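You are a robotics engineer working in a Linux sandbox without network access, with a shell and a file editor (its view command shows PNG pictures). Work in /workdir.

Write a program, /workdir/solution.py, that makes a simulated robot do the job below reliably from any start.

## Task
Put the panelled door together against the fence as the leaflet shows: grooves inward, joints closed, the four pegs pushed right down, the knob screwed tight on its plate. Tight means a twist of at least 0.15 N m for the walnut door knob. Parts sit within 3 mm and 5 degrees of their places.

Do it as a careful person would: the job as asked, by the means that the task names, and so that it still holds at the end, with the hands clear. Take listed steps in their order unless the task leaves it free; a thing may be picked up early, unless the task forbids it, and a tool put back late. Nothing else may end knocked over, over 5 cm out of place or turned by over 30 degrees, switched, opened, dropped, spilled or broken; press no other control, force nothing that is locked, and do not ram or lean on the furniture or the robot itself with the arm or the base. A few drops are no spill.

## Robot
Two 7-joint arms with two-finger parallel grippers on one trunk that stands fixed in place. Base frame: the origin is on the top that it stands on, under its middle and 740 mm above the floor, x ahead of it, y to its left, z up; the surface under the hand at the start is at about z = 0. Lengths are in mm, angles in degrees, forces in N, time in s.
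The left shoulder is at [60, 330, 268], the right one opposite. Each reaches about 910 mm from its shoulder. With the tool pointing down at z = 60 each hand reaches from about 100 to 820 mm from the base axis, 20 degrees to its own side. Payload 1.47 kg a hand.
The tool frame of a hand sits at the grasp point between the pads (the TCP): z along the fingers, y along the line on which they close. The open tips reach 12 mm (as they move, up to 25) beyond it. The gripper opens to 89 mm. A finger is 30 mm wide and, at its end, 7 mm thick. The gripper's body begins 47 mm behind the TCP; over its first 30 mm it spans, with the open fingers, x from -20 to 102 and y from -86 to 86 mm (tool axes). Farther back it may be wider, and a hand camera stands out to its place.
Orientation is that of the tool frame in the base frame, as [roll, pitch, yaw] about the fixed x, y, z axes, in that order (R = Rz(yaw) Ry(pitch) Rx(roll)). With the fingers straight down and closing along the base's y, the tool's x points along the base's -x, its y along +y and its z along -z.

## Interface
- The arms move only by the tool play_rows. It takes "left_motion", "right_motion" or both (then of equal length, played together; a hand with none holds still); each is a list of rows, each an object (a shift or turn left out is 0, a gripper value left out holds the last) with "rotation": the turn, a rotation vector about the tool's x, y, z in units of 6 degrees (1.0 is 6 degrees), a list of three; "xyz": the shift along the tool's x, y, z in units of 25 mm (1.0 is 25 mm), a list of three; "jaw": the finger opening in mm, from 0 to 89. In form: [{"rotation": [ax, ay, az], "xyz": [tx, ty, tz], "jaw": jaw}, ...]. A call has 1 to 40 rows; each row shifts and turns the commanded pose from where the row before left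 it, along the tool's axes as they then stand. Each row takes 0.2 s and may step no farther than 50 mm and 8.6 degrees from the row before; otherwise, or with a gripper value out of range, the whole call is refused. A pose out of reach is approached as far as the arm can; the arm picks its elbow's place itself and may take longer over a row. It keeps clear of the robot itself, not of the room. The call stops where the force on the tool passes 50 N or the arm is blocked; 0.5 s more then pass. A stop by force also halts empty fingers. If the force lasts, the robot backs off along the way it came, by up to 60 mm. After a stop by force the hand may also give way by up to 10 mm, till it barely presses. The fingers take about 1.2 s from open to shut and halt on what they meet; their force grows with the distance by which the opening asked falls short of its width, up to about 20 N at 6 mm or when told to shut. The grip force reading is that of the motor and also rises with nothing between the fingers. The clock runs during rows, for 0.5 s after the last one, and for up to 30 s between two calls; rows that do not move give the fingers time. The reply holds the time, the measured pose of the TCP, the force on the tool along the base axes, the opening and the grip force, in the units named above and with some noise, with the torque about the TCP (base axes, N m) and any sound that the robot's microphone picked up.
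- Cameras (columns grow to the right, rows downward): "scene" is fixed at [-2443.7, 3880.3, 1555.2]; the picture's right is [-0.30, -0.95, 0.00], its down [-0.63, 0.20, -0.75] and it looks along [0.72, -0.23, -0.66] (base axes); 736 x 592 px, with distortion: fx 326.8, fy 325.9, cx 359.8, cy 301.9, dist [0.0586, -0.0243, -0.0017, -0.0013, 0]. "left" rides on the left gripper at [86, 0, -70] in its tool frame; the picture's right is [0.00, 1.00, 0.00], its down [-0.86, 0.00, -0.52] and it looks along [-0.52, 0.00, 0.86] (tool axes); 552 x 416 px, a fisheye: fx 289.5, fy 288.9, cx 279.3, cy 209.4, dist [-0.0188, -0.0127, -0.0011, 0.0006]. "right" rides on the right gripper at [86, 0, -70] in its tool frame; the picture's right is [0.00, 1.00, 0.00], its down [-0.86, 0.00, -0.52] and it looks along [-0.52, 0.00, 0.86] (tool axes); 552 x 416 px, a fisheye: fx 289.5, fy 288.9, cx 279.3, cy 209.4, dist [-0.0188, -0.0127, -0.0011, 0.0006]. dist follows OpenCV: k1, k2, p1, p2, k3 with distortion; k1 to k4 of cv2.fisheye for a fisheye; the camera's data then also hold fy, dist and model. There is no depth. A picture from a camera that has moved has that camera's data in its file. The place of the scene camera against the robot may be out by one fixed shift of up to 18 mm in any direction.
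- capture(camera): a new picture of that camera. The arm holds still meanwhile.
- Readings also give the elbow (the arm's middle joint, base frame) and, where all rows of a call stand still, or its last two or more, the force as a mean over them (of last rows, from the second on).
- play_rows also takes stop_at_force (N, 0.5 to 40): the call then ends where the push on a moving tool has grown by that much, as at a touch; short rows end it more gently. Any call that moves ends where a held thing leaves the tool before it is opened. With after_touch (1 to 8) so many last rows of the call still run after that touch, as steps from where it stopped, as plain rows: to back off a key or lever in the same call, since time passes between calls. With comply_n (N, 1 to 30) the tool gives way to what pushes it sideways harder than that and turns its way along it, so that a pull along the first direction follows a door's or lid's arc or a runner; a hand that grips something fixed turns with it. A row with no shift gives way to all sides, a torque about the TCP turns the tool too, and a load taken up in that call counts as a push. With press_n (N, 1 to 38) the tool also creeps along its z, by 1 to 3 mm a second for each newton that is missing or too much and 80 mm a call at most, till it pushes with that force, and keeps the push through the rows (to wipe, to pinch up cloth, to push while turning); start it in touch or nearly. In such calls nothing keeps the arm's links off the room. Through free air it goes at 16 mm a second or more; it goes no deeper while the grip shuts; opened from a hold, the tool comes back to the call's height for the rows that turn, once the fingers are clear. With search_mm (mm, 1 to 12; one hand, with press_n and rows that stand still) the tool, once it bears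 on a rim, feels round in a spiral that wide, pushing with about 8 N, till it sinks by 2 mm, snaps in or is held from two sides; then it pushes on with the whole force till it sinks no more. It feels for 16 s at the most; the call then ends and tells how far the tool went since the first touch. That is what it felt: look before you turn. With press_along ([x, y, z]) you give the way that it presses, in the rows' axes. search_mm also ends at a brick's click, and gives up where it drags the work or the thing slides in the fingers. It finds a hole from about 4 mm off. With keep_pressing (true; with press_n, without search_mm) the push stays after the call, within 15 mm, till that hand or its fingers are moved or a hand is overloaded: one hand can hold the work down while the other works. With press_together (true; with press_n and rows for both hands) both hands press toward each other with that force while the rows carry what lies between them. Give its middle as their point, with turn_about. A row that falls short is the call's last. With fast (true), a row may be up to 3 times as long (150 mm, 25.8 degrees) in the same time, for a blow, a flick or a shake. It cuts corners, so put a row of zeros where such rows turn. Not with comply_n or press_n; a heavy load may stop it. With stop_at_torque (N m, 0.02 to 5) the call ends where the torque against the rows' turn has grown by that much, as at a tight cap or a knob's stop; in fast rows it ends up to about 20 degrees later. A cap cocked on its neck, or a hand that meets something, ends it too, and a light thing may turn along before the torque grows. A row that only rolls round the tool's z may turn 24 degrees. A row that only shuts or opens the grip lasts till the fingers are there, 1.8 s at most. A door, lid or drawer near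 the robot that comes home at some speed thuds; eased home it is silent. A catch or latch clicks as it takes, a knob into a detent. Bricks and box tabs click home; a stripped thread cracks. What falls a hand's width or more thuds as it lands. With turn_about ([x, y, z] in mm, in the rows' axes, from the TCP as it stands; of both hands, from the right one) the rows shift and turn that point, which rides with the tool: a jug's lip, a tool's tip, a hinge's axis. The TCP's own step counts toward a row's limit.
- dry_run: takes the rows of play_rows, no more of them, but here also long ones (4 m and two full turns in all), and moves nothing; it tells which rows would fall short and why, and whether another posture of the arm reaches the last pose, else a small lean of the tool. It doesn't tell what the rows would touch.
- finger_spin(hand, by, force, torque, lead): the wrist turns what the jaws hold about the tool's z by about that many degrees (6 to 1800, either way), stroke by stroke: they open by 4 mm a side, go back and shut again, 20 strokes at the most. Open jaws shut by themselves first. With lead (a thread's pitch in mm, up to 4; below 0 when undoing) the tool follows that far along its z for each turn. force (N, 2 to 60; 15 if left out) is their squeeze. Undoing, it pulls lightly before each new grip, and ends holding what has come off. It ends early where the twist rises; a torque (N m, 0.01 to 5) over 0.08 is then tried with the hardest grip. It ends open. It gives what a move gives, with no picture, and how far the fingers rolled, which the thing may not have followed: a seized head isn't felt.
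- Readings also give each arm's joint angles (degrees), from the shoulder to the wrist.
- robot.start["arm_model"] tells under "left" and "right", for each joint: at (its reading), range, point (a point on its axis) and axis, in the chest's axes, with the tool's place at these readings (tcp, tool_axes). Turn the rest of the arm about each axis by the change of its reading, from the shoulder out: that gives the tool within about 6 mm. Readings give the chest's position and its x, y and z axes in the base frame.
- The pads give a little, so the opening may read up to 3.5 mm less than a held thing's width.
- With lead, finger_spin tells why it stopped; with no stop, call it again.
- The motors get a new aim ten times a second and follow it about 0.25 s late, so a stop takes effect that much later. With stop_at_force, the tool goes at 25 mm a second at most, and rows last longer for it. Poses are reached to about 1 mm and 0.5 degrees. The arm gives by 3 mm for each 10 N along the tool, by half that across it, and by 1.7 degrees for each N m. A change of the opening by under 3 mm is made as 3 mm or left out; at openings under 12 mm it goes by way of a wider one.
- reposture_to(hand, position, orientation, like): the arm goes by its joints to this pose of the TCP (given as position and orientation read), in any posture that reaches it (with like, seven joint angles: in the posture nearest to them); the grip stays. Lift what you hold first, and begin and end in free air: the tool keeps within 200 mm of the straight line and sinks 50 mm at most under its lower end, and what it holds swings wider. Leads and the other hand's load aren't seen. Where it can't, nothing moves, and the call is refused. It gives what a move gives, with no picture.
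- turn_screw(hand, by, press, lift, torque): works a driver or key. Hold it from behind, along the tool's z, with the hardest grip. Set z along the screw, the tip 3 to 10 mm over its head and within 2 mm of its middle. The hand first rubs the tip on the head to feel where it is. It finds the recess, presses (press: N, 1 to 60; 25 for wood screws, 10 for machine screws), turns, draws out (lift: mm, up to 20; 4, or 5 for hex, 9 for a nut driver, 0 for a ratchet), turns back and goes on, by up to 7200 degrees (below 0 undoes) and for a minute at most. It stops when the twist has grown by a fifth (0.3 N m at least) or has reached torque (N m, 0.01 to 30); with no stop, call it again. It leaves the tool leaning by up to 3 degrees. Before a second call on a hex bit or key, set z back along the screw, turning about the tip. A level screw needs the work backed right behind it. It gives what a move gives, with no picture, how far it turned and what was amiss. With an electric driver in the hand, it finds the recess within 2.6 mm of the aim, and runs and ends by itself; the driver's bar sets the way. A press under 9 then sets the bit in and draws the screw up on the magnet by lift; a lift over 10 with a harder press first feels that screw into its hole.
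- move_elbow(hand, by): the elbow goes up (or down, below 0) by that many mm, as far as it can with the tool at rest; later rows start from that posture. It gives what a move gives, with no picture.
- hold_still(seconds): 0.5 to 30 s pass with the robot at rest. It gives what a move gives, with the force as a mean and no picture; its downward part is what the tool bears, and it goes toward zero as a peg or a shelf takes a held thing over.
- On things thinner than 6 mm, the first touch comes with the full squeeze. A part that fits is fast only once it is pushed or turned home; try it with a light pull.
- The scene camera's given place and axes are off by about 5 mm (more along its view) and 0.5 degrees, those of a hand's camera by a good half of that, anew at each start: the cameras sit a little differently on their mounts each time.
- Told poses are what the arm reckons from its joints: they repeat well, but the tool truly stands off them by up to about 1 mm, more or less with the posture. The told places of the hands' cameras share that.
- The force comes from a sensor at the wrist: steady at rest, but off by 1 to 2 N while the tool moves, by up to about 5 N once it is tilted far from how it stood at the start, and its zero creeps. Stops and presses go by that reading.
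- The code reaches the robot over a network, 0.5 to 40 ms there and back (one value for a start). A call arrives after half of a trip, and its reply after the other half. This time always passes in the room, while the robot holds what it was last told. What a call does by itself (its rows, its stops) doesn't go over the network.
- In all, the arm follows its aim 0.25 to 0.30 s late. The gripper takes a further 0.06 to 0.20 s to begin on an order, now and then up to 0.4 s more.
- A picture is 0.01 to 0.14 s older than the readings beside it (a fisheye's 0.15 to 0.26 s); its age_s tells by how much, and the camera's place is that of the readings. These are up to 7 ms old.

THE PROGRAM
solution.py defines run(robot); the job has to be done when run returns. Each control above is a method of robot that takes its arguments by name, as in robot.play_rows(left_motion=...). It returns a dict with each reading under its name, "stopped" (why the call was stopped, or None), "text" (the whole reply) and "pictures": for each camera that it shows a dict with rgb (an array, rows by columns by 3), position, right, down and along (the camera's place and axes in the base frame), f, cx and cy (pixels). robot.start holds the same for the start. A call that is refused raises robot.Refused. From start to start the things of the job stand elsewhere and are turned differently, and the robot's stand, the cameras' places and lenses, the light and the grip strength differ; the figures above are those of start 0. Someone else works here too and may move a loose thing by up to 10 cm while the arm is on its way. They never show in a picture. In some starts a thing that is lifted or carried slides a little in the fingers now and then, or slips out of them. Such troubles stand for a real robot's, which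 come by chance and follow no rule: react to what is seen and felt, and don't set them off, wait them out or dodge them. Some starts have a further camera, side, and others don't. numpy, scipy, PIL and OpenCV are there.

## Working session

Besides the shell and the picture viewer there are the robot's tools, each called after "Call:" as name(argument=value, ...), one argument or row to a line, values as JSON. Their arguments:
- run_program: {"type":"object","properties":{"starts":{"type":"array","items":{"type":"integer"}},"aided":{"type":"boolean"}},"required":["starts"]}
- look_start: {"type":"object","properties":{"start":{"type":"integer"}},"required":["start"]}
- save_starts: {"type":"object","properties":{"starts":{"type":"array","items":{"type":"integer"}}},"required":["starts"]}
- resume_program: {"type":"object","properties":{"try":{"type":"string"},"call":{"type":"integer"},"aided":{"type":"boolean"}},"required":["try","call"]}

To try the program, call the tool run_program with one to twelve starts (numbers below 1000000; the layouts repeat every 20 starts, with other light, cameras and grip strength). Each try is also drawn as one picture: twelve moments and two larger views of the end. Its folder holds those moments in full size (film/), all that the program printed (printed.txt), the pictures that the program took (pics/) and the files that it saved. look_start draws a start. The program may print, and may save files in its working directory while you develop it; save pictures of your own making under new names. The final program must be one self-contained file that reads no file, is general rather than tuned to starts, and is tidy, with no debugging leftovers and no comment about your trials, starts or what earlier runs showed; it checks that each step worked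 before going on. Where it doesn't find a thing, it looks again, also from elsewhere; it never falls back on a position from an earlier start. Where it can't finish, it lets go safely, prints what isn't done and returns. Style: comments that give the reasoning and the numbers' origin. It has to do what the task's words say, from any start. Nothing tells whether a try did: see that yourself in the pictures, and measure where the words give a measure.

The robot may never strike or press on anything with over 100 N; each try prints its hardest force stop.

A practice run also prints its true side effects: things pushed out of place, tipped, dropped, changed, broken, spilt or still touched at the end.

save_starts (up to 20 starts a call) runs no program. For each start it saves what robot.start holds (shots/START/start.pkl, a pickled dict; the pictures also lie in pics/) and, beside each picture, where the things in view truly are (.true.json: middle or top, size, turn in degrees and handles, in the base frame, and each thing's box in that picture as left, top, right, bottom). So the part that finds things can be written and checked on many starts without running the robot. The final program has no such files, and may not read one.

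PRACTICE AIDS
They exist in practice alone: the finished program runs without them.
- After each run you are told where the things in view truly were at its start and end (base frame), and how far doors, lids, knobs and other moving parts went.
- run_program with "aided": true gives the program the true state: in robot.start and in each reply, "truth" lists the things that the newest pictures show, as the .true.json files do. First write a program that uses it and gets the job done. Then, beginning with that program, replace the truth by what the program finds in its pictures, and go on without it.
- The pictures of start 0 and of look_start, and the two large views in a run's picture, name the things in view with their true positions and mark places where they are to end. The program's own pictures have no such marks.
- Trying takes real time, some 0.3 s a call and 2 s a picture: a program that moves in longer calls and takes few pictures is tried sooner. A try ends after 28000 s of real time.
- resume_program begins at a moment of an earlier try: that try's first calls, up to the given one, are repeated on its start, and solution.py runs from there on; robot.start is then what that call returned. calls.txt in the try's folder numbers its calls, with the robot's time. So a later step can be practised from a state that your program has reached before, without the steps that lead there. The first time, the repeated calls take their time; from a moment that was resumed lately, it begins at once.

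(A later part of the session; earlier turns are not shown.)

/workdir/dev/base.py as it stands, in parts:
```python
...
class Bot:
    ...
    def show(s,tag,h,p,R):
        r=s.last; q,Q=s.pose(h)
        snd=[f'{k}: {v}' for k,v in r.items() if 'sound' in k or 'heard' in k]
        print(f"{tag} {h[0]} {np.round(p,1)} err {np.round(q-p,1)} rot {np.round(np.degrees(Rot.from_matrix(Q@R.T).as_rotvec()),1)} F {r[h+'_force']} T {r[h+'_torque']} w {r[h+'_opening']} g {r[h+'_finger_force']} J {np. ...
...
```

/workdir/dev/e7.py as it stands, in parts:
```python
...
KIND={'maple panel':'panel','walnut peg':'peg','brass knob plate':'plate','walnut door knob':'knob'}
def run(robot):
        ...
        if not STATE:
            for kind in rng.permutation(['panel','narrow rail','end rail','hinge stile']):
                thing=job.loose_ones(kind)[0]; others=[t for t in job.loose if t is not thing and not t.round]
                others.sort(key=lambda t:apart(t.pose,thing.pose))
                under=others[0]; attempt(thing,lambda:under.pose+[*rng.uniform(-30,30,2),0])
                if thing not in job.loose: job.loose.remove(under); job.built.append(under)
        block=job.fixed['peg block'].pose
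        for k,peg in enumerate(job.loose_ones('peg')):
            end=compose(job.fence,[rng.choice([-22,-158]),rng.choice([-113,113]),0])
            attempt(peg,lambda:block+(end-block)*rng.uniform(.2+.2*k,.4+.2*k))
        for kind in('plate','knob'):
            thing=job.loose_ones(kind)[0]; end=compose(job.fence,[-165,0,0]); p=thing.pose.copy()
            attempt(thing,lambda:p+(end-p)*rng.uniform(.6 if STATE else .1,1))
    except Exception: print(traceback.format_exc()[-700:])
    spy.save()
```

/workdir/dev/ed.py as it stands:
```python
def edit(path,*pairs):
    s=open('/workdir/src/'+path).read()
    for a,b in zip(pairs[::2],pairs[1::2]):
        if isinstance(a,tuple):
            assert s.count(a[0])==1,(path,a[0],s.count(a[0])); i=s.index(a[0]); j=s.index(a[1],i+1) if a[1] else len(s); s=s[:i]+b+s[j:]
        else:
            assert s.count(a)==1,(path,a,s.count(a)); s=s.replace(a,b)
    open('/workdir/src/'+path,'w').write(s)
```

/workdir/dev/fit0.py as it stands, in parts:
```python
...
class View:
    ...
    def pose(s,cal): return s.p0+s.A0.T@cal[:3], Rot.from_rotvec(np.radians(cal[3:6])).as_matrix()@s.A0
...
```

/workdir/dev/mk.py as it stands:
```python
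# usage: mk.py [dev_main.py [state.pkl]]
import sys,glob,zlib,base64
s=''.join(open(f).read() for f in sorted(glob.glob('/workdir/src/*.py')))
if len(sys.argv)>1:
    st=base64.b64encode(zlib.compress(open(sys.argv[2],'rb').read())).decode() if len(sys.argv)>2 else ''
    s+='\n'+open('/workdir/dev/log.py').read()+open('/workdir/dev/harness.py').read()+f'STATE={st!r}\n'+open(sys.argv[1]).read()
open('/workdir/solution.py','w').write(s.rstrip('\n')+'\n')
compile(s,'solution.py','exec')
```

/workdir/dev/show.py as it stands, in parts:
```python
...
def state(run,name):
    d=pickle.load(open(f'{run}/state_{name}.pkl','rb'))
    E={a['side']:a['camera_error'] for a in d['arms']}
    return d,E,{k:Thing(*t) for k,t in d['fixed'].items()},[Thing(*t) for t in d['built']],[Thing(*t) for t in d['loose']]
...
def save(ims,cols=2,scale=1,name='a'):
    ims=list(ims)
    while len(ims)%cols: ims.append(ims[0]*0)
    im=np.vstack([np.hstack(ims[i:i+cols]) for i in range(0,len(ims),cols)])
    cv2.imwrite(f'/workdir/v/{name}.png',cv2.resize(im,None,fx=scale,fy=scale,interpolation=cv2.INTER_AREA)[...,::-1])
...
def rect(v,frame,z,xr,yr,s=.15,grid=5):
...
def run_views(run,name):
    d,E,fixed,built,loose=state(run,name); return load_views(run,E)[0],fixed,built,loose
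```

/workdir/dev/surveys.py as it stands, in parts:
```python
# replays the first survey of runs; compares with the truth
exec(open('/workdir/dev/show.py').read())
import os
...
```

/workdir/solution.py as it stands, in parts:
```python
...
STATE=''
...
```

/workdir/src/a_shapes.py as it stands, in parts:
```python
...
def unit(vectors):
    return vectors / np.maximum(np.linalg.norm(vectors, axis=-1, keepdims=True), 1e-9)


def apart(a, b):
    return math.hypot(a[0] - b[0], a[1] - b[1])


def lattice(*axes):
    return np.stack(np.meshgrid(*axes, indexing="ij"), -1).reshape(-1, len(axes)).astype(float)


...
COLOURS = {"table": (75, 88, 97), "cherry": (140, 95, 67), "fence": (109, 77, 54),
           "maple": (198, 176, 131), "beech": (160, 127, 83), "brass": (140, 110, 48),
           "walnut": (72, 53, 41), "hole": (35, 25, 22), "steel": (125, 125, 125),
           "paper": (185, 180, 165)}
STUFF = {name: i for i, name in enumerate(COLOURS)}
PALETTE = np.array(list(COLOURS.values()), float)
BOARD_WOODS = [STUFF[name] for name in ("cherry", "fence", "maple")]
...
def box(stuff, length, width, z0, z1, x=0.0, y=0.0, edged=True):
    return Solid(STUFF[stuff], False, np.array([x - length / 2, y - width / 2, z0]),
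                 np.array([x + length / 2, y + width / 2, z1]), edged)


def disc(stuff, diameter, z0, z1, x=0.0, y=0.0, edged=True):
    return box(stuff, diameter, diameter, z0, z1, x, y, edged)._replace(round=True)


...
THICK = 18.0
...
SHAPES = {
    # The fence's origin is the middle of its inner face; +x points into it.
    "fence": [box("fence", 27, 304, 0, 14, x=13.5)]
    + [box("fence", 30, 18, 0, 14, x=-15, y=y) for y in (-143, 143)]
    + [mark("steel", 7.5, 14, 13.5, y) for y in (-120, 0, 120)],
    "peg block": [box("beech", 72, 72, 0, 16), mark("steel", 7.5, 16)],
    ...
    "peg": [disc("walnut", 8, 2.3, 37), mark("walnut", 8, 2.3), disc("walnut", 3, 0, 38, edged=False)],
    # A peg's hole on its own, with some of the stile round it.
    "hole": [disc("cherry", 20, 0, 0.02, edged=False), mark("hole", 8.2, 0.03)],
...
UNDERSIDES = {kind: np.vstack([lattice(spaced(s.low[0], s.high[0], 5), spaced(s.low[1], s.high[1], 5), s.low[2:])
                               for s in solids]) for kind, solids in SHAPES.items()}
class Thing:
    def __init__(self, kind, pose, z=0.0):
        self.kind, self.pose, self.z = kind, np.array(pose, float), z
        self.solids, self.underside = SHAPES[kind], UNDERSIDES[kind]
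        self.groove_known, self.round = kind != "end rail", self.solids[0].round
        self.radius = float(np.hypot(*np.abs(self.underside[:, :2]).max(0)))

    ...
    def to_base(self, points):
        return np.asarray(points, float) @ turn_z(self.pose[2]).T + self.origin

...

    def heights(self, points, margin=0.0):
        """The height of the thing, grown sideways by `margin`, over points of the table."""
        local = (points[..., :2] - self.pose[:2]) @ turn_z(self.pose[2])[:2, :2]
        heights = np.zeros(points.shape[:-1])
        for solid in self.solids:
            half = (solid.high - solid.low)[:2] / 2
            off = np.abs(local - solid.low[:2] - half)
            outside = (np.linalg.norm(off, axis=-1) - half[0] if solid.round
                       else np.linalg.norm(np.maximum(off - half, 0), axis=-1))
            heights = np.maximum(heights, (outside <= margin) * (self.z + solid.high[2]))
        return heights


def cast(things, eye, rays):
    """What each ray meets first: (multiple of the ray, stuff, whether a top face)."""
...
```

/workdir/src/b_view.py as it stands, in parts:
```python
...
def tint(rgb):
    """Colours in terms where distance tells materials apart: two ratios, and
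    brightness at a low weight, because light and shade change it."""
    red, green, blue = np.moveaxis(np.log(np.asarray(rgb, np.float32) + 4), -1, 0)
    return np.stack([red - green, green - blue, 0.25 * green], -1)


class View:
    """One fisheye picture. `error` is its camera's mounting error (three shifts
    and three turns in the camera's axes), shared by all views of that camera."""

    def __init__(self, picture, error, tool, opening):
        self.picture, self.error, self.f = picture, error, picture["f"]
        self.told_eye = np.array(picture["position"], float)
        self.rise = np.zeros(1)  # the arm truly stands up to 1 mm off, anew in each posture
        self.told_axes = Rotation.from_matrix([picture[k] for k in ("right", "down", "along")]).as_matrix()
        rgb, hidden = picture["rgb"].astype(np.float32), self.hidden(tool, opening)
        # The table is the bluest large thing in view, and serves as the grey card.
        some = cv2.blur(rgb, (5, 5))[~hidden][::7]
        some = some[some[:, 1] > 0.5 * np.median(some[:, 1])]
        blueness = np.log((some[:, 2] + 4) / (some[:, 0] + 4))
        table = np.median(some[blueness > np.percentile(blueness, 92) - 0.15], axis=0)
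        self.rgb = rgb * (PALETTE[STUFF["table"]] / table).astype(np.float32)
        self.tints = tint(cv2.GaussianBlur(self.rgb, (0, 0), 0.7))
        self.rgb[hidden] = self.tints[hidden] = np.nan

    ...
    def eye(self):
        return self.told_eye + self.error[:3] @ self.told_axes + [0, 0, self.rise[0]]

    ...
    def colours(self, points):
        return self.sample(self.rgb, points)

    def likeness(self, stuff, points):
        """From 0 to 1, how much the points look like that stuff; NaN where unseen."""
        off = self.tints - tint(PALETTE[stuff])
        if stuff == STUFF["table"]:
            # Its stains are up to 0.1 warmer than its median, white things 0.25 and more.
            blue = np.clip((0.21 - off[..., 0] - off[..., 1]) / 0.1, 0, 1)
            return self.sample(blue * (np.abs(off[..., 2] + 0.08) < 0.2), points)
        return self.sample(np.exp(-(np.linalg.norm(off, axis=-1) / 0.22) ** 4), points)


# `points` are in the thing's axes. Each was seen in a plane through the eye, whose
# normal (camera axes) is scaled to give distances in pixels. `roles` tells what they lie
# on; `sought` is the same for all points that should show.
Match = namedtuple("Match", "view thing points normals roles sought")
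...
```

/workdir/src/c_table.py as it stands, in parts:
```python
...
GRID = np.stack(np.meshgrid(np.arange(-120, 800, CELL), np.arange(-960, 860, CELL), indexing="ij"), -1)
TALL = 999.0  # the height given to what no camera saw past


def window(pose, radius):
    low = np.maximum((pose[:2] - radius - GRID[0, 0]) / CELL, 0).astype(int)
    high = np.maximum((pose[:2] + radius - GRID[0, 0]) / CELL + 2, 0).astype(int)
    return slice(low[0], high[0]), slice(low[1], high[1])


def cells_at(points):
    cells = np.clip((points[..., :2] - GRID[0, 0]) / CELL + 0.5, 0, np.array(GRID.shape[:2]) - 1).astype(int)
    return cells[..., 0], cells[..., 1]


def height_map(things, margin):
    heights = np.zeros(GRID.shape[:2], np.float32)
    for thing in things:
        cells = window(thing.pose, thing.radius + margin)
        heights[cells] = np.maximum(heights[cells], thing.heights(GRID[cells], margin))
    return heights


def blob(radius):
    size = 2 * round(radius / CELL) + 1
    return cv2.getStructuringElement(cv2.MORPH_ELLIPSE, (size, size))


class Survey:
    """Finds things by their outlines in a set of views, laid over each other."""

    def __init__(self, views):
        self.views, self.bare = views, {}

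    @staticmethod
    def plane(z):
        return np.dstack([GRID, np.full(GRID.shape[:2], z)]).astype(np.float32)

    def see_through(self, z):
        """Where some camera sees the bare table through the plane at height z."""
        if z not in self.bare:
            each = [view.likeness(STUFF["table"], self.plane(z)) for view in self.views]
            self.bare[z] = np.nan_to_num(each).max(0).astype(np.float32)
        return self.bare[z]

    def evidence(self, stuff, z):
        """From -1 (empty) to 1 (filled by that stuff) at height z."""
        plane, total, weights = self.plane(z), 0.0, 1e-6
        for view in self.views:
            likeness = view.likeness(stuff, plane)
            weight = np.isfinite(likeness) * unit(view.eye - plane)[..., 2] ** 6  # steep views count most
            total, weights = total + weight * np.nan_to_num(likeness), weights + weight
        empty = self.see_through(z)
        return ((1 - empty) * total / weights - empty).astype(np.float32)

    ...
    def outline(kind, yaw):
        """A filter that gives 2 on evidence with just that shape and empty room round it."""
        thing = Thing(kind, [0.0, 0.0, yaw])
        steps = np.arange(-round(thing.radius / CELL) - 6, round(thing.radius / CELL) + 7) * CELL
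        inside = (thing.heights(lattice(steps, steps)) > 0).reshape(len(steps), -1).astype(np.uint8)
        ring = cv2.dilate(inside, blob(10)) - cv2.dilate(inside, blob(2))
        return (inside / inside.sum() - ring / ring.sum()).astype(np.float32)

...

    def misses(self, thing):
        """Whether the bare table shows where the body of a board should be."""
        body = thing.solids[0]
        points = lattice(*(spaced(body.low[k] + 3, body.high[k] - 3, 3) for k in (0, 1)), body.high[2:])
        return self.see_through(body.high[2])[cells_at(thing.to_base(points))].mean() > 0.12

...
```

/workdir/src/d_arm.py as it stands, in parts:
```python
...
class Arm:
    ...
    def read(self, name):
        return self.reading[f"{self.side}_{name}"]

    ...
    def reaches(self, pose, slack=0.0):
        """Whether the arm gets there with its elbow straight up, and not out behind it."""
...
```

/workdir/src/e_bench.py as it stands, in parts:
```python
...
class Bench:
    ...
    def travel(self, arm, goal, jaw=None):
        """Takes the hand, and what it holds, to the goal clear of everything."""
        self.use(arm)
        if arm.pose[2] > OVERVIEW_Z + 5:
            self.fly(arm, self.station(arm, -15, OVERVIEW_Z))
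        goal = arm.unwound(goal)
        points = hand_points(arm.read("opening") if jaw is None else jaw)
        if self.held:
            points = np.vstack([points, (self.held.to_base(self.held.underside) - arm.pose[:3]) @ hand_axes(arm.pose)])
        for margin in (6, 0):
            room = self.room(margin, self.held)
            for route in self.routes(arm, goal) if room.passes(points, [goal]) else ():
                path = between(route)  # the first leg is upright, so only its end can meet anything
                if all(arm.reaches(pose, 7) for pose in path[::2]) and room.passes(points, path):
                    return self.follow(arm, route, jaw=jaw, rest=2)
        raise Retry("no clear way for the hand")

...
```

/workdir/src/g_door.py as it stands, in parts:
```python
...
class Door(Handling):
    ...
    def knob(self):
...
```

View /workdir/v/a.png

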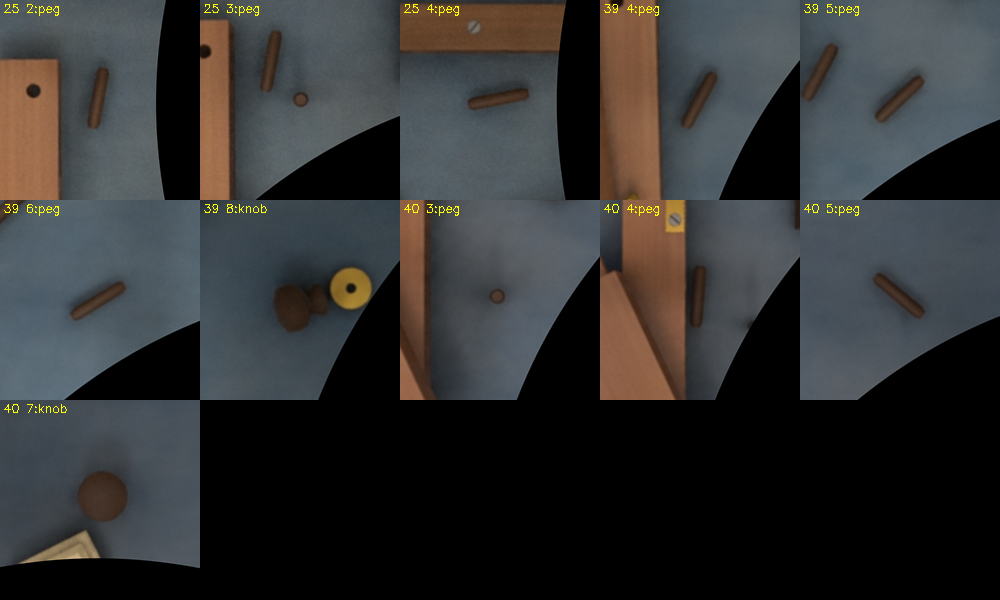

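```bash
cd /workdir && cat > dev/t1.py <<'E'
exec(open('/workdir/dev/show.py').read())
ims=[]
for r in (25,39,40):
    run=f'runs/020_start{r}'; V,fixed,built,loose=run_views(run,'d0')
    for v in V:
        if v.picture['tag'].endswith('close') and ('peg' in v.picture['tag'] or 'knob' in v.picture['tag']):
            k='peg' if 'peg' in v.picture['tag'] else 'knob'
            t=min((t for t in v.picture['truth'] if k in t['name'] and 'stile' not in t['name'] and 'plate' not in t['name']),key=lambda t:apart(t['centre'],v.eye))
            if t['tilt']<20: continue
            print(t)
            im=rect(v,[*t['centre'][:2],t['yaw']],t['centre'][2],(-30,30),(-30,30),s=.25,grid=0); im=np.clip(im*1.6,0,255).astype(np.uint8); cv2.putText(im,f"{r} {v.picture['tag'][:-6]}",(3,12),0,.4,(255,255,0)); ims.append(im[:240,:240])
print(len(ims)); save(ims,cols=4)
E
python3 dev/t1.py
```

```text
{'name': 'walnut peg', 'centre': [473.0, 75.0, 4.0], 'size': [8.0, 8.0, 38.0], 'yaw': -100.0, 'tilt': 90, 'foot_top_z': [0.0, 8.0]}
{'name': 'walnut peg', 'centre': [462.0, -174.0, 4.0], 'size': [8.0, 8.0, 38.0], 'yaw': -169.0, 'tilt': 90, 'foot_top_z': [-1.0, 9.0]}
{'name': 'walnut peg', 'centre': [409.0, 123.0, 4.0], 'size': [8.0, 8.0, 38.0], 'yaw': -118.0, 'tilt': 90, 'foot_top_z': [-2.0, 10.0]}
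{'name': 'walnut peg', 'centre': [392.0, 74.0, 4.0], 'size': [8.0, 8.0, 38.0], 'yaw': -137.0, 'tilt': 90, 'foot_top_z': [-2.0, 10.0]}
{'name': 'walnut peg', 'centre': [337.0, 15.0, 4.0], 'size': [8.0, 8.0, 38.0], 'yaw': -149.0, 'tilt': 90, 'foot_top_z': [0.0, 8.0]}
{'name': 'walnut door knob', 'centre': [393.0, -313.0, 13.0], 'size': [28.0, 28.0, 27.0], 'yaw': 57.0, 'tilt': 69, 'foot_top_z': [-9.0, 35.0]}
{'name': 'walnut peg', 'centre': [368.0, 254.0, 4.0], 'size': [8.0, 8.0, 38.0], 'yaw': 86.0, 'tilt': 90, 'foot_top_z': [-1.0, 9.0]}
{'name': 'walnut peg', 'centre': [292.0, -10.0, 4.0], 'size': [8.0, 8.0, 38.0], 'yaw': -40.0, 'tilt': 90, 'foot_top_z': [0.0, 9.0]}
8
```

View /workdir/v/a.png

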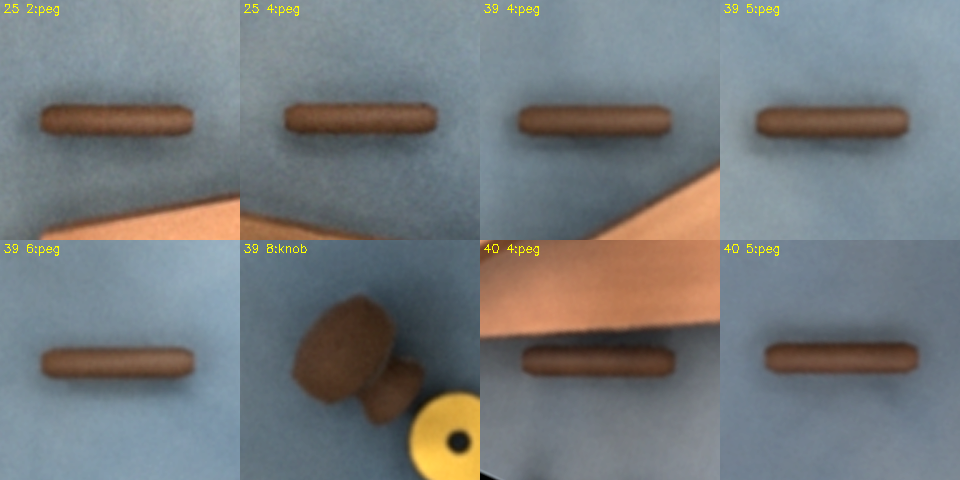

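```bash
cd /workdir && python3 - <<'E'
import sys; sys.path.insert(0,'dev')
from ed import edit
edit('e_bench.py','''        for margin in (6, 0):
            room''','''        slack = 7 if arm.reaches(arm.pose, 7) else 15  # a stop may have left it at the very edge
        for margin in (6, 0):
            room''','arm.reaches(pose, 7) for pose in path','arm.reaches(pose, slack) for pose in path')
s=open('dev/e7.py').read()
s=s.replace("rng.uniform(.2+.2*k,.4+.2*k))","rng.uniform(.55,1))").replace("rng.choice([-22,-158]),rng.choice([-113,113]),0]","rng.choice([10,-22,-90,-158]),-113,0]").replace("(.6 if STATE else .1,1)","(.85,1.15)")
open('dev/e7.py','w').write(s)
E
python3 dev/mk.py dev/e7.py runs/019_start55/state_9.pkl; cat dev/log.py
```

```text
import pickle, time
np.set_printoptions(precision=2,suppress=True,linewidth=200)
class Spy:
    """wraps the robot: logs every call and keeps pictures"""
    def __init__(s,robot,start=None):
        s._r=robot; s.Refused=robot.Refused; s.start=start or robot.start; s.pics=[]; s.n=0; s.last=dict(robot.start); s.f=open('log.txt','w'); s.tag=''; s.truth=None
    def log(s,*a): print(*a,file=s.f,flush=True)
    def __getattr__(s,name):
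        fn=getattr(s._r,name)
        def call(**k):
            r=fn(**k); s.n+=1
            if r.get('truth'): s.truth=r['truth']
            if name=='capture':
                h=k['camera']; p=dict(r['pictures'][h]); p.update(hand=h,n=s.n,tag=s.tag,truth=r.get('truth'),reading={a:b for a,b in s.last.items() if a.startswith(h)})
                s.pics.append(p); s.log(f"#{s.n} capture {h} -> pic {len(s.pics)-1}")
            elif name!='dry_run':
                s.last=r; h=k.get('hand') or ('left' if 'left_motion' in k else 'right')
                o={a:b for a,b in k.items() if 'motion' not in a and a not in('hand','like','position','orientation')}
                extra={a:b for a,b in r.items() if not a.startswith(('left','right','chest','head')) and a not in('text','clock','stopped','truth','pictures')}
                g=lambda n:r[h+'_'+n]
                s.log(f"#{s.n} {name[:4]} {h[0]} {o or ''} t{r['clock']} p{g('position')} o{g('orientation')} F{g('force')} T{g('torque')} w{g('opening')} g{g('finger_force')} J{[int(x) for x in g('joint angles')]} e{[int(x) for x in g('elbow')]} {(r['stopped'] or '')[:150]} {extra or ''}")
            return r
        return call
    def save(s): pickle.dump(s.pics,open('pics.pkl','wb'))
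```

Call:
resume_program(
  try="019_start55",
  call=322,
  aided=true,
)

```text
start 55: the program ran to its end; ended at 944 s after 198 calls; force stops 0; side effects: none; picture: runs/021_start55/film.png
truly, at the start (base frame, mm): hinge stile middle [198.0, -29.0, 9.0], turned -2.0 degrees; knob stile middle [242.0, 164.0, 14.0], turned -11.0 degrees; end rail middle [310.0, 289.0, 9.0], turned -33.0 degrees; narrow rail middle [357.0, -170.0, 9.0], turned 146.0 degrees; end rail middle [580.0, 219.0, 9.0], turned -159.0 degrees; narrow rail middle [389.0, -339.0, 9.0], turned -89.0 degrees; maple panel middle [158.0, -155.0, 9.0], turned 76.0 degrees; maple panel middle [200.0, -312.0, 9.0], turned 115.0 degrees; maple panel middle [249.0, -424.0, 9.0], turned -3.0 degrees; walnut peg middle [408.0, 337.0, 23.0], turned -90.0 degrees; walnut peg middle [452.0, 337.0, 23.0], turned -90.0 degrees; walnut peg middle [408.0, 293.0, 23.0], turned -90.0 degrees; walnut peg middle [452.0, 293.0, 23.0], turned -90.0 degrees; brass knob plate middle [375.0, -460.0, 12.0], turned -90.0 degrees; walnut door knob middle [297.0, -331.0, 14.0], turned 38.0 degrees; door leaflet middle [595.0, -58.0, 133.0], turned -90.0 degrees
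truly, at the end (base frame, mm): hinge stile middle [422.0, -61.0, 9.0], turned 90.0 degrees; knob stile middle [278.0, -61.0, 14.0], turned -90.0 degrees; end rail middle [350.0, 52.0, 9.0], turned -180.0 degrees; narrow rail middle [350.0, -24.0, 9.0], turned -180.0 degrees; end rail middle [350.0, -174.0, 9.0], turned 0.0 degrees; narrow rail middle [350.0, -96.0, 9.0], turned 0.0 degrees; maple panel middle [350.0, 12.0, 9.0], turned -180.0 degrees; maple panel middle [350.0, -132.0, 9.0], turned -180.0 degrees; maple panel middle [351.0, -60.0, 9.0], turned 0.0 degrees; walnut peg middle [438.0, -124.0, 22.0], turned 132.0 degrees; walnut peg middle [305.0, -92.0, 22.0], turned -51.0 degrees; walnut peg middle [371.0, -40.0, 22.0], turned -47.0 degrees; walnut peg middle [336.0, 17.0, 22.0], turned 138.0 degrees; brass knob plate middle [291.0, -63.0, 20.0], turned -91.0 degrees; walnut door knob middle [320.0, -18.0, 32.0], turned -165.0 degrees; door leaflet middle [595.0, -58.0, 133.0], turned -90.0 degrees
0:peg [371. -51.   0.] -> [371.0, -40.0, 22.0] -47.0 90 [17.0, 28.0]
1:peg [ 448. -118.    0.] -> [438.0, -124.0, 22.0] 132.0 89 [17.0, 27.0]
2:peg [338.  10.  -0.] -> [336.0, 16.0, 22.0] 138.0 90 [17.0, 27.0]
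3:peg [308. -87.   0.] -> [305.0, -92.0, 22.0] -51.0 90 [16.0, 28.0]
4:plate [276. -60.   0.] -> [291.0, -63.0, 20.0] -91.0 0 [18.0, 23.0]
5:knob [274. -40.   1.] -> [320.0, -18.0, 32.0] -165.0 180 [18.0, 45.0]
```

```bash
cd /workdir && cat > dev/t1.py <<'E'
exec(open('/workdir/dev/show.py').read())
ims=[]
run=f'runs/021_start55'; V,fixed,built,loose=run_views(run,'d0')
for v in V:
    if v.picture['tag'].endswith('close'):
        im=rect(v,[*v.eye[:2],0],22,(-45,45),(-45,45),s=.3,grid=0); cv2.putText(im,f"{v.picture['tag'][:-6]}",(3,12),0,.4,(255,255,0)); ims.append(im[:300,:300])
print(len(ims)); save(ims,cols=3)
E
python3 dev/t1.py
```

```text
6
```

View /workdir/v/a.png

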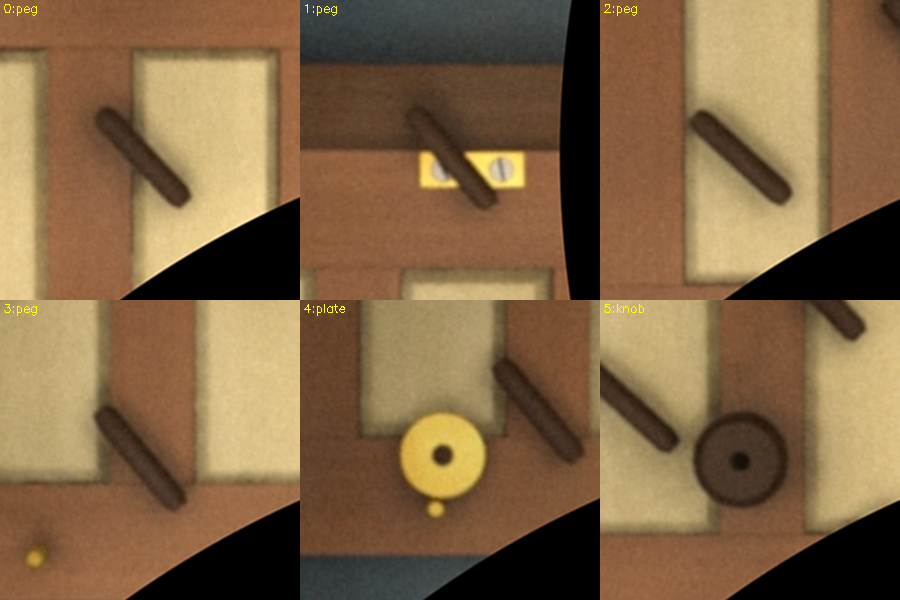

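```bash
cd /workdir && cat > dev/t1.py <<'E'
exec(open('/workdir/dev/show.py').read())
for r in ('020_start25','020_start39','020_start40','021_start55'):
    run=f'runs/{r}'; V,fixed,built,loose=run_views(run,'d0')
    for v in V:
        if v.picture['tag'].endswith('close') and v.picture['tag'].split(':')[1] in('peg','knob','plate'):
            k=v.picture['tag'].split(':')[1]
            t=min((t for t in v.picture['truth'] if KIND.get(t['name'])==k),key=lambda t:apart(t['centre'],v.eye))
            p=np.array([t['centre']])+lattice([-1,0,1],[-1,0,1],[0])+([6,0,0] if k!='peg' else 0)
            far=[np.nanmean(w.colours(p),0) for w in V if w.picture['tag']==v.picture['tag'][:-6] and np.isfinite(w.colours(p)).all()]
            c=np.nanmean(v.colours(p),0); f=np.mean(far,0)
            print(r,v.picture['tag'][:8],t['tilt'],c.round(),tint(c),f.round(),tint(f),len(far))
print({k:tint(c).round(2).tolist() for k,c in COLOURS.items()})
E
python3 dev/t1.py
```

```text
020_start25 2:peg:cl 90 [77. 58. 44.] [0.26 0.25 1.03] [63. 48. 39.] [0.25 0.2  0.99] 5
020_start25 3:peg:cl 0 [81. 64. 51.] [0.22 0.22 1.06] [41. 31. 25.] [0.26 0.16 0.89] 5
020_start25 4:peg:cl 90 [70. 52. 41.] [0.28 0.23 1.01] [67. 52. 42.] [0.25 0.2  1.01] 5
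020_start39 4:peg:cl 90 [75. 54. 41.] [0.31 0.26 1.02] [71. 55. 46.] [0.24 0.17 1.02] 5
020_start39 5:peg:cl 90 [77. 58. 44.] [0.28 0.24 1.03] [68. 54. 44.] [0.23 0.18 1.01] 4
020_start39 6:peg:cl 90 [71. 54. 42.] [0.26 0.23 1.01] [64. 50. 42.] [0.23 0.17 1.  ] 4
020_start39 7:plate: 0 [130. 100.  39.] [0.25 0.89 1.16] [159. 128.  58.] [0.21 0.76 1.22] 5
020_start39 8:knob:c 69 [48. 33. 21.] [0.35 0.37 0.9 ] [39. 27. 19.] [0.34 0.31 0.86] 5
020_start40 3:peg:cl 0 [71. 55. 43.] [0.24 0.21 1.02] [28. 21. 18.] [0.25 0.15 0.81] 4
020_start40 4:peg:cl 90 [54. 40. 31.] [0.28 0.24 0.95] [50. 38. 30.] [0.26 0.21 0.93] 5
020_start40 5:peg:cl 90 [69. 52. 41.] [0.26 0.22 1.01] [63. 49. 41.] [0.22 0.17 0.99] 5
020_start40 6:plate: 0 [239. 218. 112.] [0.09 0.65 1.35] [168. 137.  62.] [0.2  0.76 1.24] 5
020_start40 7:knob:c 0 [66. 50. 38.] [0.26 0.24 1.  ] [58. 45. 35.] [0.24 0.21 0.97] 5
021_start55 0:peg:cl 90 [69. 51. 41.] [0.28 0.22 1.  ] [56. 39. 24.] [0.32 0.42 0.94] 4
021_start55 1:peg:cl 89 [75. 54. 40.] [0.31 0.27 1.01] [60. 42. 28.] [0.32 0.36 0.96] 5
021_start55 2:peg:cl 90 [74. 54. 41.] [0.29 0.26 1.02] [55. 39. 22.] [0.31 0.51 0.94] 4
021_start55 3:peg:cl 90 [72. 54. 41.] [0.28 0.25 1.01] [57. 40. 25.] [0.34 0.4  0.94] 5
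021_start55 4:plate: 0 [257. 228. 116.] [0.12 0.66 1.36] [167. 136.  59.] [0.2  0.79 1.23] 5
021_start55 5:knob:c 180 [73. 55. 42.] [0.26 0.24 1.02] [41. 28. 19.] [0.34 0.35 0.87] 4
{'table': [-0.15000000596046448, -0.09000000357627869, 1.1299999952316284], 'cherry': [0.3700000047683716, 0.33000001311302185, 1.149999976158142], 'fence': [0.33000001311302185, 0.33000001311302185, 1.100000023841858], 'maple': [0.11999999731779099, 0.28999999165534973, 1.2999999523162842], 'beech': [0.2199999988079071, 0.4099999964237213, 1.2200000286102295], 'brass': [0.23000000417232513, 0.7799999713897705, 1.1799999475479126], 'walnut': [0.28999999165534973, 0.23999999463558197, 1.0099999904632568], 'hole': [0.30000001192092896, 0.10999999940395355, 0.8399999737739563], 'steel': [0.0, 0.0, 1.2100000381469727], 'paper': [0.029999999329447746, 0.09000000357627869, 1.2999999523162842]}
```

```bash
cd /workdir && cp -r src /tmp/src_before_recovery && python3 - <<'E'
import sys; sys.path.insert(0,'dev')
from ed import edit
edit('a_shapes.py',
'''    # A peg's hole on its own''','''    # What a fall can make of a peg or the knob. Those that lie have their foot toward -x.
    "peg (lying)": [box("walnut", 38, 8, 0, 8, edged=False)],
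    "peg (crosswise)": [box("walnut", 8, 38, 0, 8, edged=False)],
    "knob (lying)": [box("walnut", 9, 28, 0, 28, x=7, edged=False), box("walnut", 17, 21, 0, 28, x=7, edged=False),
                     box("walnut", 14, 17, 0, 18, x=-8, edged=False)],
    "knob (upturned)": [disc("walnut", 28, 0, 27, edged=False)],
    # A peg's hole on its own''',
'''        self.solids, self.underside = SHAPES[kind], UNDERSIDES[kind]
''','''        self.part, self.solids, self.underside = kind.split(" (")[0], SHAPES[kind], UNDERSIDES[kind]
''',
'''    def heights(self, points, margin=0.0):''','''    def become(self, kind, turn=0.0):
        self.__init__(kind, self.pose + [0, 0, turn], self.z)

    def heights(self, points, margin=0.0):''')
edit('b_view.py',
'''class View:''','''def resemblance(stuff, rgb):
    """From 0 to 1, how much colours look like that stuff."""
    if stuff == STUFF["walnut"]:
        # It is brown and, lit or not, darker (red 30 to 80) than the other woods' tops (over 100).
        return np.clip((105 - rgb[..., 0]) / 20, 0, 1) * (rgb[..., 0] > rgb[..., 2])
    off = tint(rgb) - tint(PALETTE[stuff])
    if stuff == STUFF["table"]:
        # Its stains are up to 0.1 warmer than its median, white things 0.25 and more.
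        return np.clip((0.21 - off[..., 0] - off[..., 1]) / 0.1, 0, 1) * (np.abs(off[..., 2] + 0.08) < 0.2)
    return np.exp(-(np.linalg.norm(off, axis=-1) / 0.22) ** 4)


class View:''',
'''        self.tints = tint(cv2.GaussianBlur(self.rgb, (0, 0), 0.7))
        self.rgb[hidden] = self.tints[hidden] = np.nan''','''        self.smooth = cv2.GaussianBlur(self.rgb, (0, 0), 0.7)
        self.rgb[hidden] = self.smooth[hidden] = np.nan''',
('        off = self.tints - tint(PALETTE[stuff])','\n\n# `points` are'),'''        return self.sample(resemblance(stuff, self.smooth), points)
''')
edit('c_table.py',
('    def evidence(self','    @staticmethod\n    def outline'),'''    def likeness(self, stuff, z, known=()):
        """How much the views show that stuff at height z. Where the `known` things would look
        like it anyway, a view does not count; where none counts, the answer is a doubtful 0.3."""
        plane, total, weights = self.plane(z), 0.003, 0.01
        for view in self.views:
            likeness, explained = view.likeness(stuff, plane), np.zeros(GRID.shape[:2], np.uint8)
            if known:
                _, met, top = cast(known, view.eye, plane[likeness > 0.2] - view.eye)
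                explained[likeness > 0.2] = resemblance(stuff, PALETTE[met] * np.where(top, 0.8, 0.5)[:, None]) > 0.2
            counts = np.isfinite(likeness) & (cv2.dilate(explained, blob(2)) == 0)
            weight = counts * unit(view.eye - plane)[..., 2] ** 6  # steep views count most
            total, weights = total + weight * np.nan_to_num(likeness), weights + weight
        return (total / weights).astype(np.float32)

    def evidence(self, stuff, z):
        """From -1 (empty) to 1 (filled by that stuff) at height z."""
        return (1 - self.see_through(z)) * self.likeness(stuff, z) - self.see_through(z)

''',
'''    def misses(self, thing):''','''    def strays(self, kinds, known, allowed):
        """Things that lie anyhow, on the table or on the `known` things, in the `allowed` cells: the
        clearest first. Of several `kinds`, the one is taken that explains most of what shows."""
        flat = [thing for thing in known if thing.top < 30]
        ground = cv2.morphologyEx(np.minimum(height_map(flat, 0), THICK), cv2.MORPH_CLOSE, blob(4))
        sample = Thing(kinds[0], [0, 0, 0])
        likeness = self.likeness(sample.solids[0].stuff, ASKEW if sample.is_board else ground + sample.top / 2, known)
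        scores, yaws = map(np.array, zip(*(self.scores(kind, likeness, [0] if SHAPES[kind][0].round else range(0, 360, 5))
                                           for kind in kinds)))
        sizes = [np.sum(self.outline(kind, 0) > 0) for kind in kinds]
        merits = (scores - 0.3) * np.sqrt(sizes)[:, None, None] * (scores > 0.4) * allowed
        while merits.max() > 0:
            which, *cell = best = np.unravel_index(merits.argmax(), merits.shape)
            thing = Thing(kinds[which], [*GRID[tuple(cell)], yaws[best]], ASKEW)
            if not thing.is_board:
                thing.z = float(np.median(ground[cells_at(thing.to_base(thing.underside))]))
            merits[:, height_map([thing], 15) > 0] = 0
            thing.score = scores[best]
            yield thing

    def misses(self, thing):''',
'''TALL = 999.0  # the height given to what no camera saw past
''','''TALL = 999.0  # the height given to what no camera saw past
ASKEW = 28.0  # the height given to a board that has fallen on another one: its top is at 20 to 45
''')
edit('a_shapes.py','''        self.radius = float(''','''        self.is_board = self.solids[0].stuff in BOARD_WOODS
        self.radius = float(''')
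E
cat > dev/t2.py <<'E'
exec(open('/workdir/dev/show.py').read())
def part_of(t): return KIND.get(t['name'],t['name'])
for r in sys.argv[2:]:
    run=f'runs/{r}'; V,fixed,built,loose=run_views(run,'d0')
    tags=list(dict.fromkeys(v.picture['tag'] for v in V if v.picture['tag'] and 'close' not in v.picture['tag']))
    for tag in tags:
        n,k=tag.split(':')
        if k not in sys.argv[1].split(','): continue
        d,E,fixed,built,loose=state(run,'d'+n); known=[*fixed.values(),*built,*loose]
        W=[v for v in V if v.picture['tag']==tag][-7:]
        T={tuple(t['centre']):t for v in W for t in v.picture['truth'] if part_of(t)==k and not any(x.kind==k and apart(x.pose,t['centre'])<6 for x in known)}
        print(r,tag,[(t['centre'],t['yaw'],t['tilt']) for t in T.values()])
        kinds={'peg':['peg (lying)','peg'],'knob':['knob (lying)','knob']}.get(k,[k])
        t0=time.time(); C=list(itertools.islice(Survey(W).strays(kinds,known,d['clutter']==0),4)); dt=time.time()-t0
        print('   far',f'{dt:.1f}s',[(c.kind[-6:],c.pose.astype(int).tolist(),int(c.z),round(float(c.score),2)) for c in C])
        for v in V:
            if v.picture['tag']==tag+':close' and not Thing(k,[0,0,0]).is_board:
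                C=list(itertools.islice(Survey([v]).strays(kinds,known,np.linalg.norm(GRID-v.eye[:2],axis=-1)<25),2))
                print('   close',[(c.kind[-6:],c.pose.astype(int).tolist(),int(c.z),round(float(c.score),2)) for c in C])
E
python3 dev/t2.py peg,knob,plate 021_start55 020_start25 020_start39 020_start40
```

```text
021_start55 0:peg [([371.0, -40.0, 22.0], -47.0, 90)]
   far 2.0s [('lying)', [372, -38, 45], 18, 0.84), ('lying)', [296, 692, 85], 0, 0.72), ('lying)', [296, 740, 90], 0, 0.65), ('lying)', [546, -170, 95], 0, 0.55)]
   close [('lying)', [372, -40, 45], 18, 0.94)]
021_start55 1:peg [([438.0, -124.0, 22.0], 132.0, 89)]
   far 2.0s [('lying)', [372, -38, 45], 18, 0.67), ('lying)', [296, 694, 95], 0, 0.67), ('lying)', [296, 754, 90], 0, 0.6), ('lying)', [546, -170, 85], 0, 0.54)]
   close [('peg', [428, -132, 0], 18, 0.87)]
021_start55 2:peg [([336.0, 16.0, 22.0], 138.0, 90)]
   far 2.1s [('lying)', [338, 18, 45], 18, 0.79), ('lying)', [296, 752, 85], 0, 0.69), ('lying)', [296, 692, 95], 0, 0.69), ('lying)', [372, -38, 45], 18, 0.66)]
   close [('lying)', [338, 18, 45], 18, 0.91)]
021_start55 3:peg [([305.0, -92.0, 22.0], -51.0, 90)]
   far 2.1s [('lying)', [306, -92, 40], 18, 0.89), ('lying)', [372, -38, 45], 18, 0.68), ('lying)', [296, 692, 95], 0, 0.68), ('lying)', [338, 18, 45], 18, 0.65)]
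   close [('lying)', [306, -92, 40], 18, 0.92)]
021_start55 4:plate [([291.0, -63.0, 20.0], -91.0, 0)]
   far 0.4s [('plate', [290, -62, 0], 18, 0.81)]
   close [('plate', [292, -62, 0], 18, 0.49)]
021_start55 5:knob [([320.0, -18.0, 32.0], -165.0, 180)]
   far 2.1s [('lying)', [320, -20, 320], 18, 0.66), ('lying)', [676, -280, 200], 0, 0.46)]
   close [('knob', [322, -18, 0], 18, 0.9)]
020_start25 2:peg [([473.0, 75.0, 4.0], -100.0, 90)]
   far 2.2s [('lying)', [472, 76, 170], 0, 0.9), ('lying)', [344, 594, 85], 0, 0.74), ('lying)', [344, 646, 85], 0, 0.61), ('lying)', [210, -182, 20], 0, 0.6)]
   close [('lying)', [472, 76, 170], 0, 0.9)]
020_start25 3:peg [([450.0, 56.0, 19.0], -121.0, 0)]
   far 2.1s [('lying)', [474, 76, 170], 0, 0.74), ('lying)', [344, 590, 85], 0, 0.71), ('lying)', [344, 654, 85], 0, 0.59), ('lying)', [204, -184, 20], 0, 0.59)]
   close [('peg', [452, 56, 0], 0, 0.92), ('lying)', [466, 76, 170], 0, 0.51)]
020_start25 4:peg [([462.0, -174.0, 4.0], -169.0, 90)]
   far 2.1s [('lying)', [462, -174, 100], 0, 0.91), ('lying)', [474, 76, 170], 0, 0.77), ('lying)', [344, 592, 85], 0, 0.65), ('lying)', [210, -182, 20], 0, 0.61)]
   close [('lying)', [462, -174, 100], 0, 0.95)]
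020_start39 4:peg [([409.0, 123.0, 4.0], -118.0, 90)]
   far 2.3s [('lying)', [410, 122, 155], 0, 0.9), ('lying)', [296, -382, 85], 0, 0.75), ('lying)', [292, -416, 90], 0, 0.68), ('lying)', [252, 644, 95], 0, 0.62)]
   close [('lying)', [412, 122, 150], 0, 0.92)]
020_start39 5:peg [([392.0, 74.0, 4.0], -137.0, 90)]
   far 2.2s [('lying)', [394, 72, 135], 0, 0.93), ('lying)', [296, -382, 85], 0, 0.76), ('lying)', [410, 122, 150], 0, 0.75), ('lying)', [292, -416, 270], 0, 0.67)]
   close [('lying)', [394, 74, 135], 0, 0.97)]
020_start39 6:peg [([337.0, 15.0, 4.0], -149.0, 90)]
   far 2.2s [('lying)', [338, 14, 125], 0, 0.84), ('lying)', [392, 74, 135], 0, 0.76), ('lying)', [294, -390, 270], 0, 0.75), ('lying)', [410, 122, 155], 0, 0.73)]
   close [('lying)', [338, 16, 125], 0, 0.91)]
020_start39 7:plate [([403.0, -345.0, 2.0], -90.0, 0)]
   far 0.3s [('plate', [404, -346, 0], 0, 0.53)]
   close [('plate', [402, -346, 0], 0, 0.73)]
020_start39 8:knob [([393.0, -313.0, 13.0], 57.0, 69)]
   far 2.3s [('lying)', [394, -314, 110], 0, 0.89), ('lying)', [298, -430, 70], 0, 0.47), ('lying)', [730, -370, 235], 0, 0.44), ('lying)', [296, -368, 95], 0, 0.41)]
   close [('lying)', [394, -316, 110], 0, 0.93)]
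020_start40 3:peg [([349.0, 219.0, 19.0], -117.0, 0)]
   far 1.9s [('lying)', [294, 790, 95], 0, 0.64), ('lying)', [294, 840, 95], 0, 0.64), ('lying)', [328, 266, 25], 18, 0.62), ('lying)', [516, -134, 5], 0, 0.49)]
   close [('peg', [350, 218, 0], 0, 0.89)]
020_start40 4:peg [([368.0, 254.0, 4.0], 86.0, 90)]
   far 1.9s [('lying)', [368, 254, 175], 0, 0.89), ('lying)', [294, 788, 85], 0, 0.67), ('lying)', [324, 264, 20], 18, 0.6), ('lying)', [294, 840, 85], 0, 0.58)]
   close [('lying)', [368, 254, 175], 0, 0.91)]
020_start40 5:peg [([292.0, -10.0, 4.0], -40.0, 90)]
   far 1.9s [('lying)', [292, -10, 50], 0, 0.89), ('lying)', [294, 790, 85], 0, 0.73), ('lying)', [294, 840, 85], 0, 0.72), ('lying)', [368, 254, 175], 0, 0.72)]
   close [('lying)', [292, -10, 50], 0, 0.93)]
020_start40 6:plate [([322.0, -8.0, 2.0], -91.0, 0)]
   far 0.3s [('plate', [322, -8, 0], 0, 0.6)]
   close []
020_start40 7:knob [([269.0, -120.0, 14.0], -85.0, 0)]
   far 1.9s [('knob', [268, -120, 0], 0, 0.86), ('lying)', [-106, 134, 355], 0, 0.42), ('lying)', [-106, 164, 5], 0, 0.4)]
   close [('knob', [270, -122, 0], 0, 0.97)]
```

```bash
cd /workdir && cat > dev/t3.py <<'E'
exec(open('/workdir/dev/show.py').read())
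def maps(r,tag,c,h,close=False):
    run=f'runs/{r}'; V,*_=run_views(run,'d0'); d,E,fixed,built,loose=state(run,'d'+tag.split(':')[0]); known=[*fixed.values(),*built,*loose]
    W=[v for v in V if v.picture['tag']==tag+':close'*close][-7:]
    flat = [thing for thing in known if thing.top < 30]
    ground = cv2.morphologyEx(np.minimum(height_map(flat, 0), THICK), cv2.MORPH_CLOSE, blob(4))
    S=Survey(W); L=S.likeness(STUFF['walnut'],ground+4,known); w=window(np.array(c),h)
    v=min(W,key=lambda v:apart(v.eye,c) if np.isfinite(v.colours(np.array([[*c,0.]]))).all() else 1e9)
    a=np.nan_to_num(v.colours(S.plane(ground+4)))[w]; b=np.dstack([L[w]*255]*3)
    return [cv2.resize(np.clip(x,0,255).astype(np.uint8)[::-1,::-1],(330,330),interpolation=cv2.INTER_NEAREST) for x in (a*1.3,b)]
ims=maps('021_start55','1:peg',[438,-124],50,True)+maps('020_start39','6:peg',[296,-400],150)+maps('020_start40','3:peg',[349,219],80)
save(ims[0::2]+ims[1::2],cols=3)
E
python3 dev/t3.py
```

```text
(no output)
```

View /workdir/v/a.png

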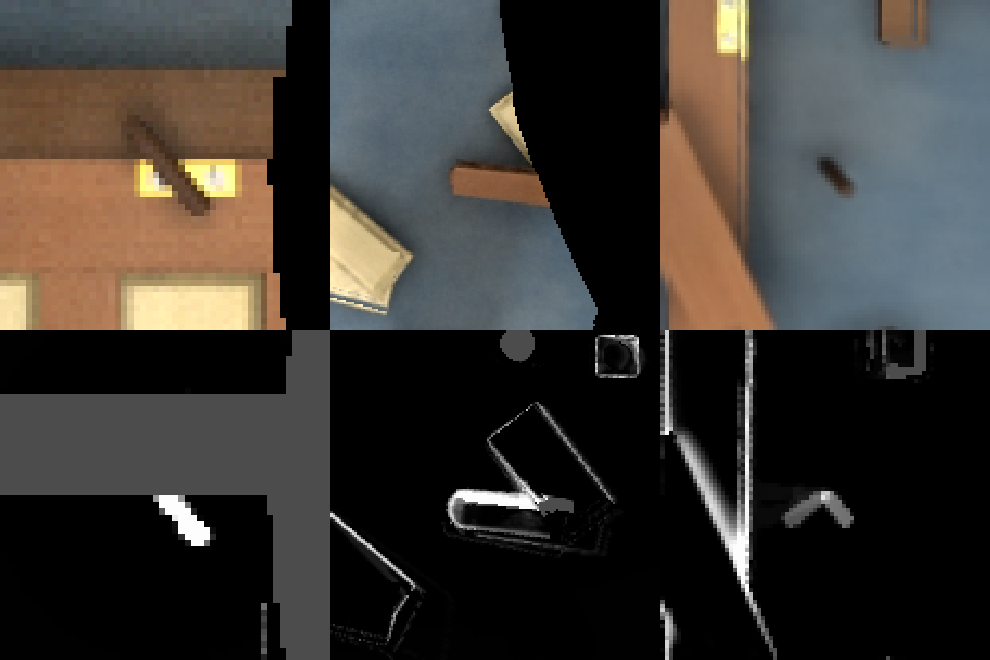

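```bash
cd /workdir && python3 - <<'E'
import sys; sys.path.insert(0,'dev')
from ed import edit
edit('c_table.py','merits = (scores - 0.3) * np.sqrt(sizes)[:, None, None] * (scores > 0.4) * allowed','merits = scores * np.sqrt(sizes)[:, None, None] * (scores > 0.35) * allowed')
E
sed -i "s/d\['clutter'\]==0),4/d['clutter']==0),3/" dev/t2.py
python3 dev/t2.py "panel,narrow rail,end rail,hinge stile" 020_start25 020_start30 020_start39 020_start40; python3 dev/t2.py peg 021_start55 | sed -n 4,6p
```

```text
020_start25 0:narrow rail [([362.0, -218.0, 22.0], -89.0, 14)]
   far 2.4s [('w rail', [362, -218, 85], 28, 0.81), ('w rail', [352, -106, 20], 28, 0.53), ('w rail', [284, -138, 20], 28, 0.52)]
020_start25 1:end rail [([338.0, 101.0, 27.0], -90.0, 0)]
   far 2.8s [('d rail', [338, 102, 90], 28, 0.72), ('d rail', [286, -136, 25], 28, 0.58), ('d rail', [374, -100, 20], 28, 0.41)]
020_start30 0:panel [([283.0, -414.0, 16.0], 171.0, 25)]
   far 3.4s [('panel', [288, -414, 170], 28, 0.71)]
020_start30 1:end rail [([338.0, -117.0, 24.0], -90.0, 16)]
   far 2.8s [('d rail', [338, -116, 95], 28, 0.77), ('d rail', [716, -496, 270], 28, 0.39), ('d rail', [646, -702, 5], 28, 0.36)]
020_start30 2:narrow rail [([417.0, 120.0, 27.0], 94.0, 0)]
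   far 2.3s [('w rail', [416, 116, 95], 28, 0.61), ('w rail', [716, -516, 90], 28, 0.5), ('w rail', [716, -428, 90], 28, 0.48)]
020_start39 0:end rail [([327.0, 290.0, 21.0], 125.0, 14)]
   far 2.7s [('d rail', [336, 280, 125], 28, 0.67), ('d rail', [564, -128, 85], 28, 0.39), ('d rail', [716, -498, 270], 28, 0.36)]
020_start39 1:narrow rail [([283.0, -414.0, 20.0], 86.0, 13)]
   far 2.2s [('w rail', [284, -414, 80], 28, 0.79), ('w rail', [224, 628, 90], 28, 0.49), ('w rail', [716, -518, 90], 28, 0.46)]
020_start39 2:panel [([235.0, -261.0, 22.0], -128.0, 21)]
   far 3.0s [('panel', [242, -266, 55], 28, 0.49)]
020_start39 3:hinge stile [([350.0, 190.0, 24.0], 8.0, 27)]
   far 2.6s [(' stile', [350, 188, 5], 28, 0.61), (' stile', [594, -706, 5], 28, 0.35)]
020_start40 0:panel [([490.0, -375.0, 27.0], 30.0, 0)]
   far 3.2s [('panel', [490, -376, 30], 28, 0.97)]
020_start40 1:end rail [([325.0, 291.0, 27.0], 25.0, 0)]
   far 2.5s [('d rail', [324, 292, 25], 28, 0.58), ('d rail', [176, 780, 270], 28, 0.39), ('d rail', [516, 30, 85], 28, 0.37)]
020_start40 2:narrow rail [([157.0, 119.0, 13.0], 22.0, 90)]
   far 2.0s [('w rail', [164, 118, 25], 28, 0.59), ('w rail', [174, 760, 90], 28, 0.51), ('w rail', [666, -366, 90], 28, 0.46)]
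021_start55 1:peg [([438.0, -124.0, 22.0], 132.0, 89)]
   far 1.9s [('lying)', [372, -38, 45], 18, 0.67), ('lying)', [296, 694, 95], 0, 0.67), ('lying)', [296, 754, 90], 0, 0.6)]
   close [('lying)', [436, -124, 45], 18, 0.45)]
```

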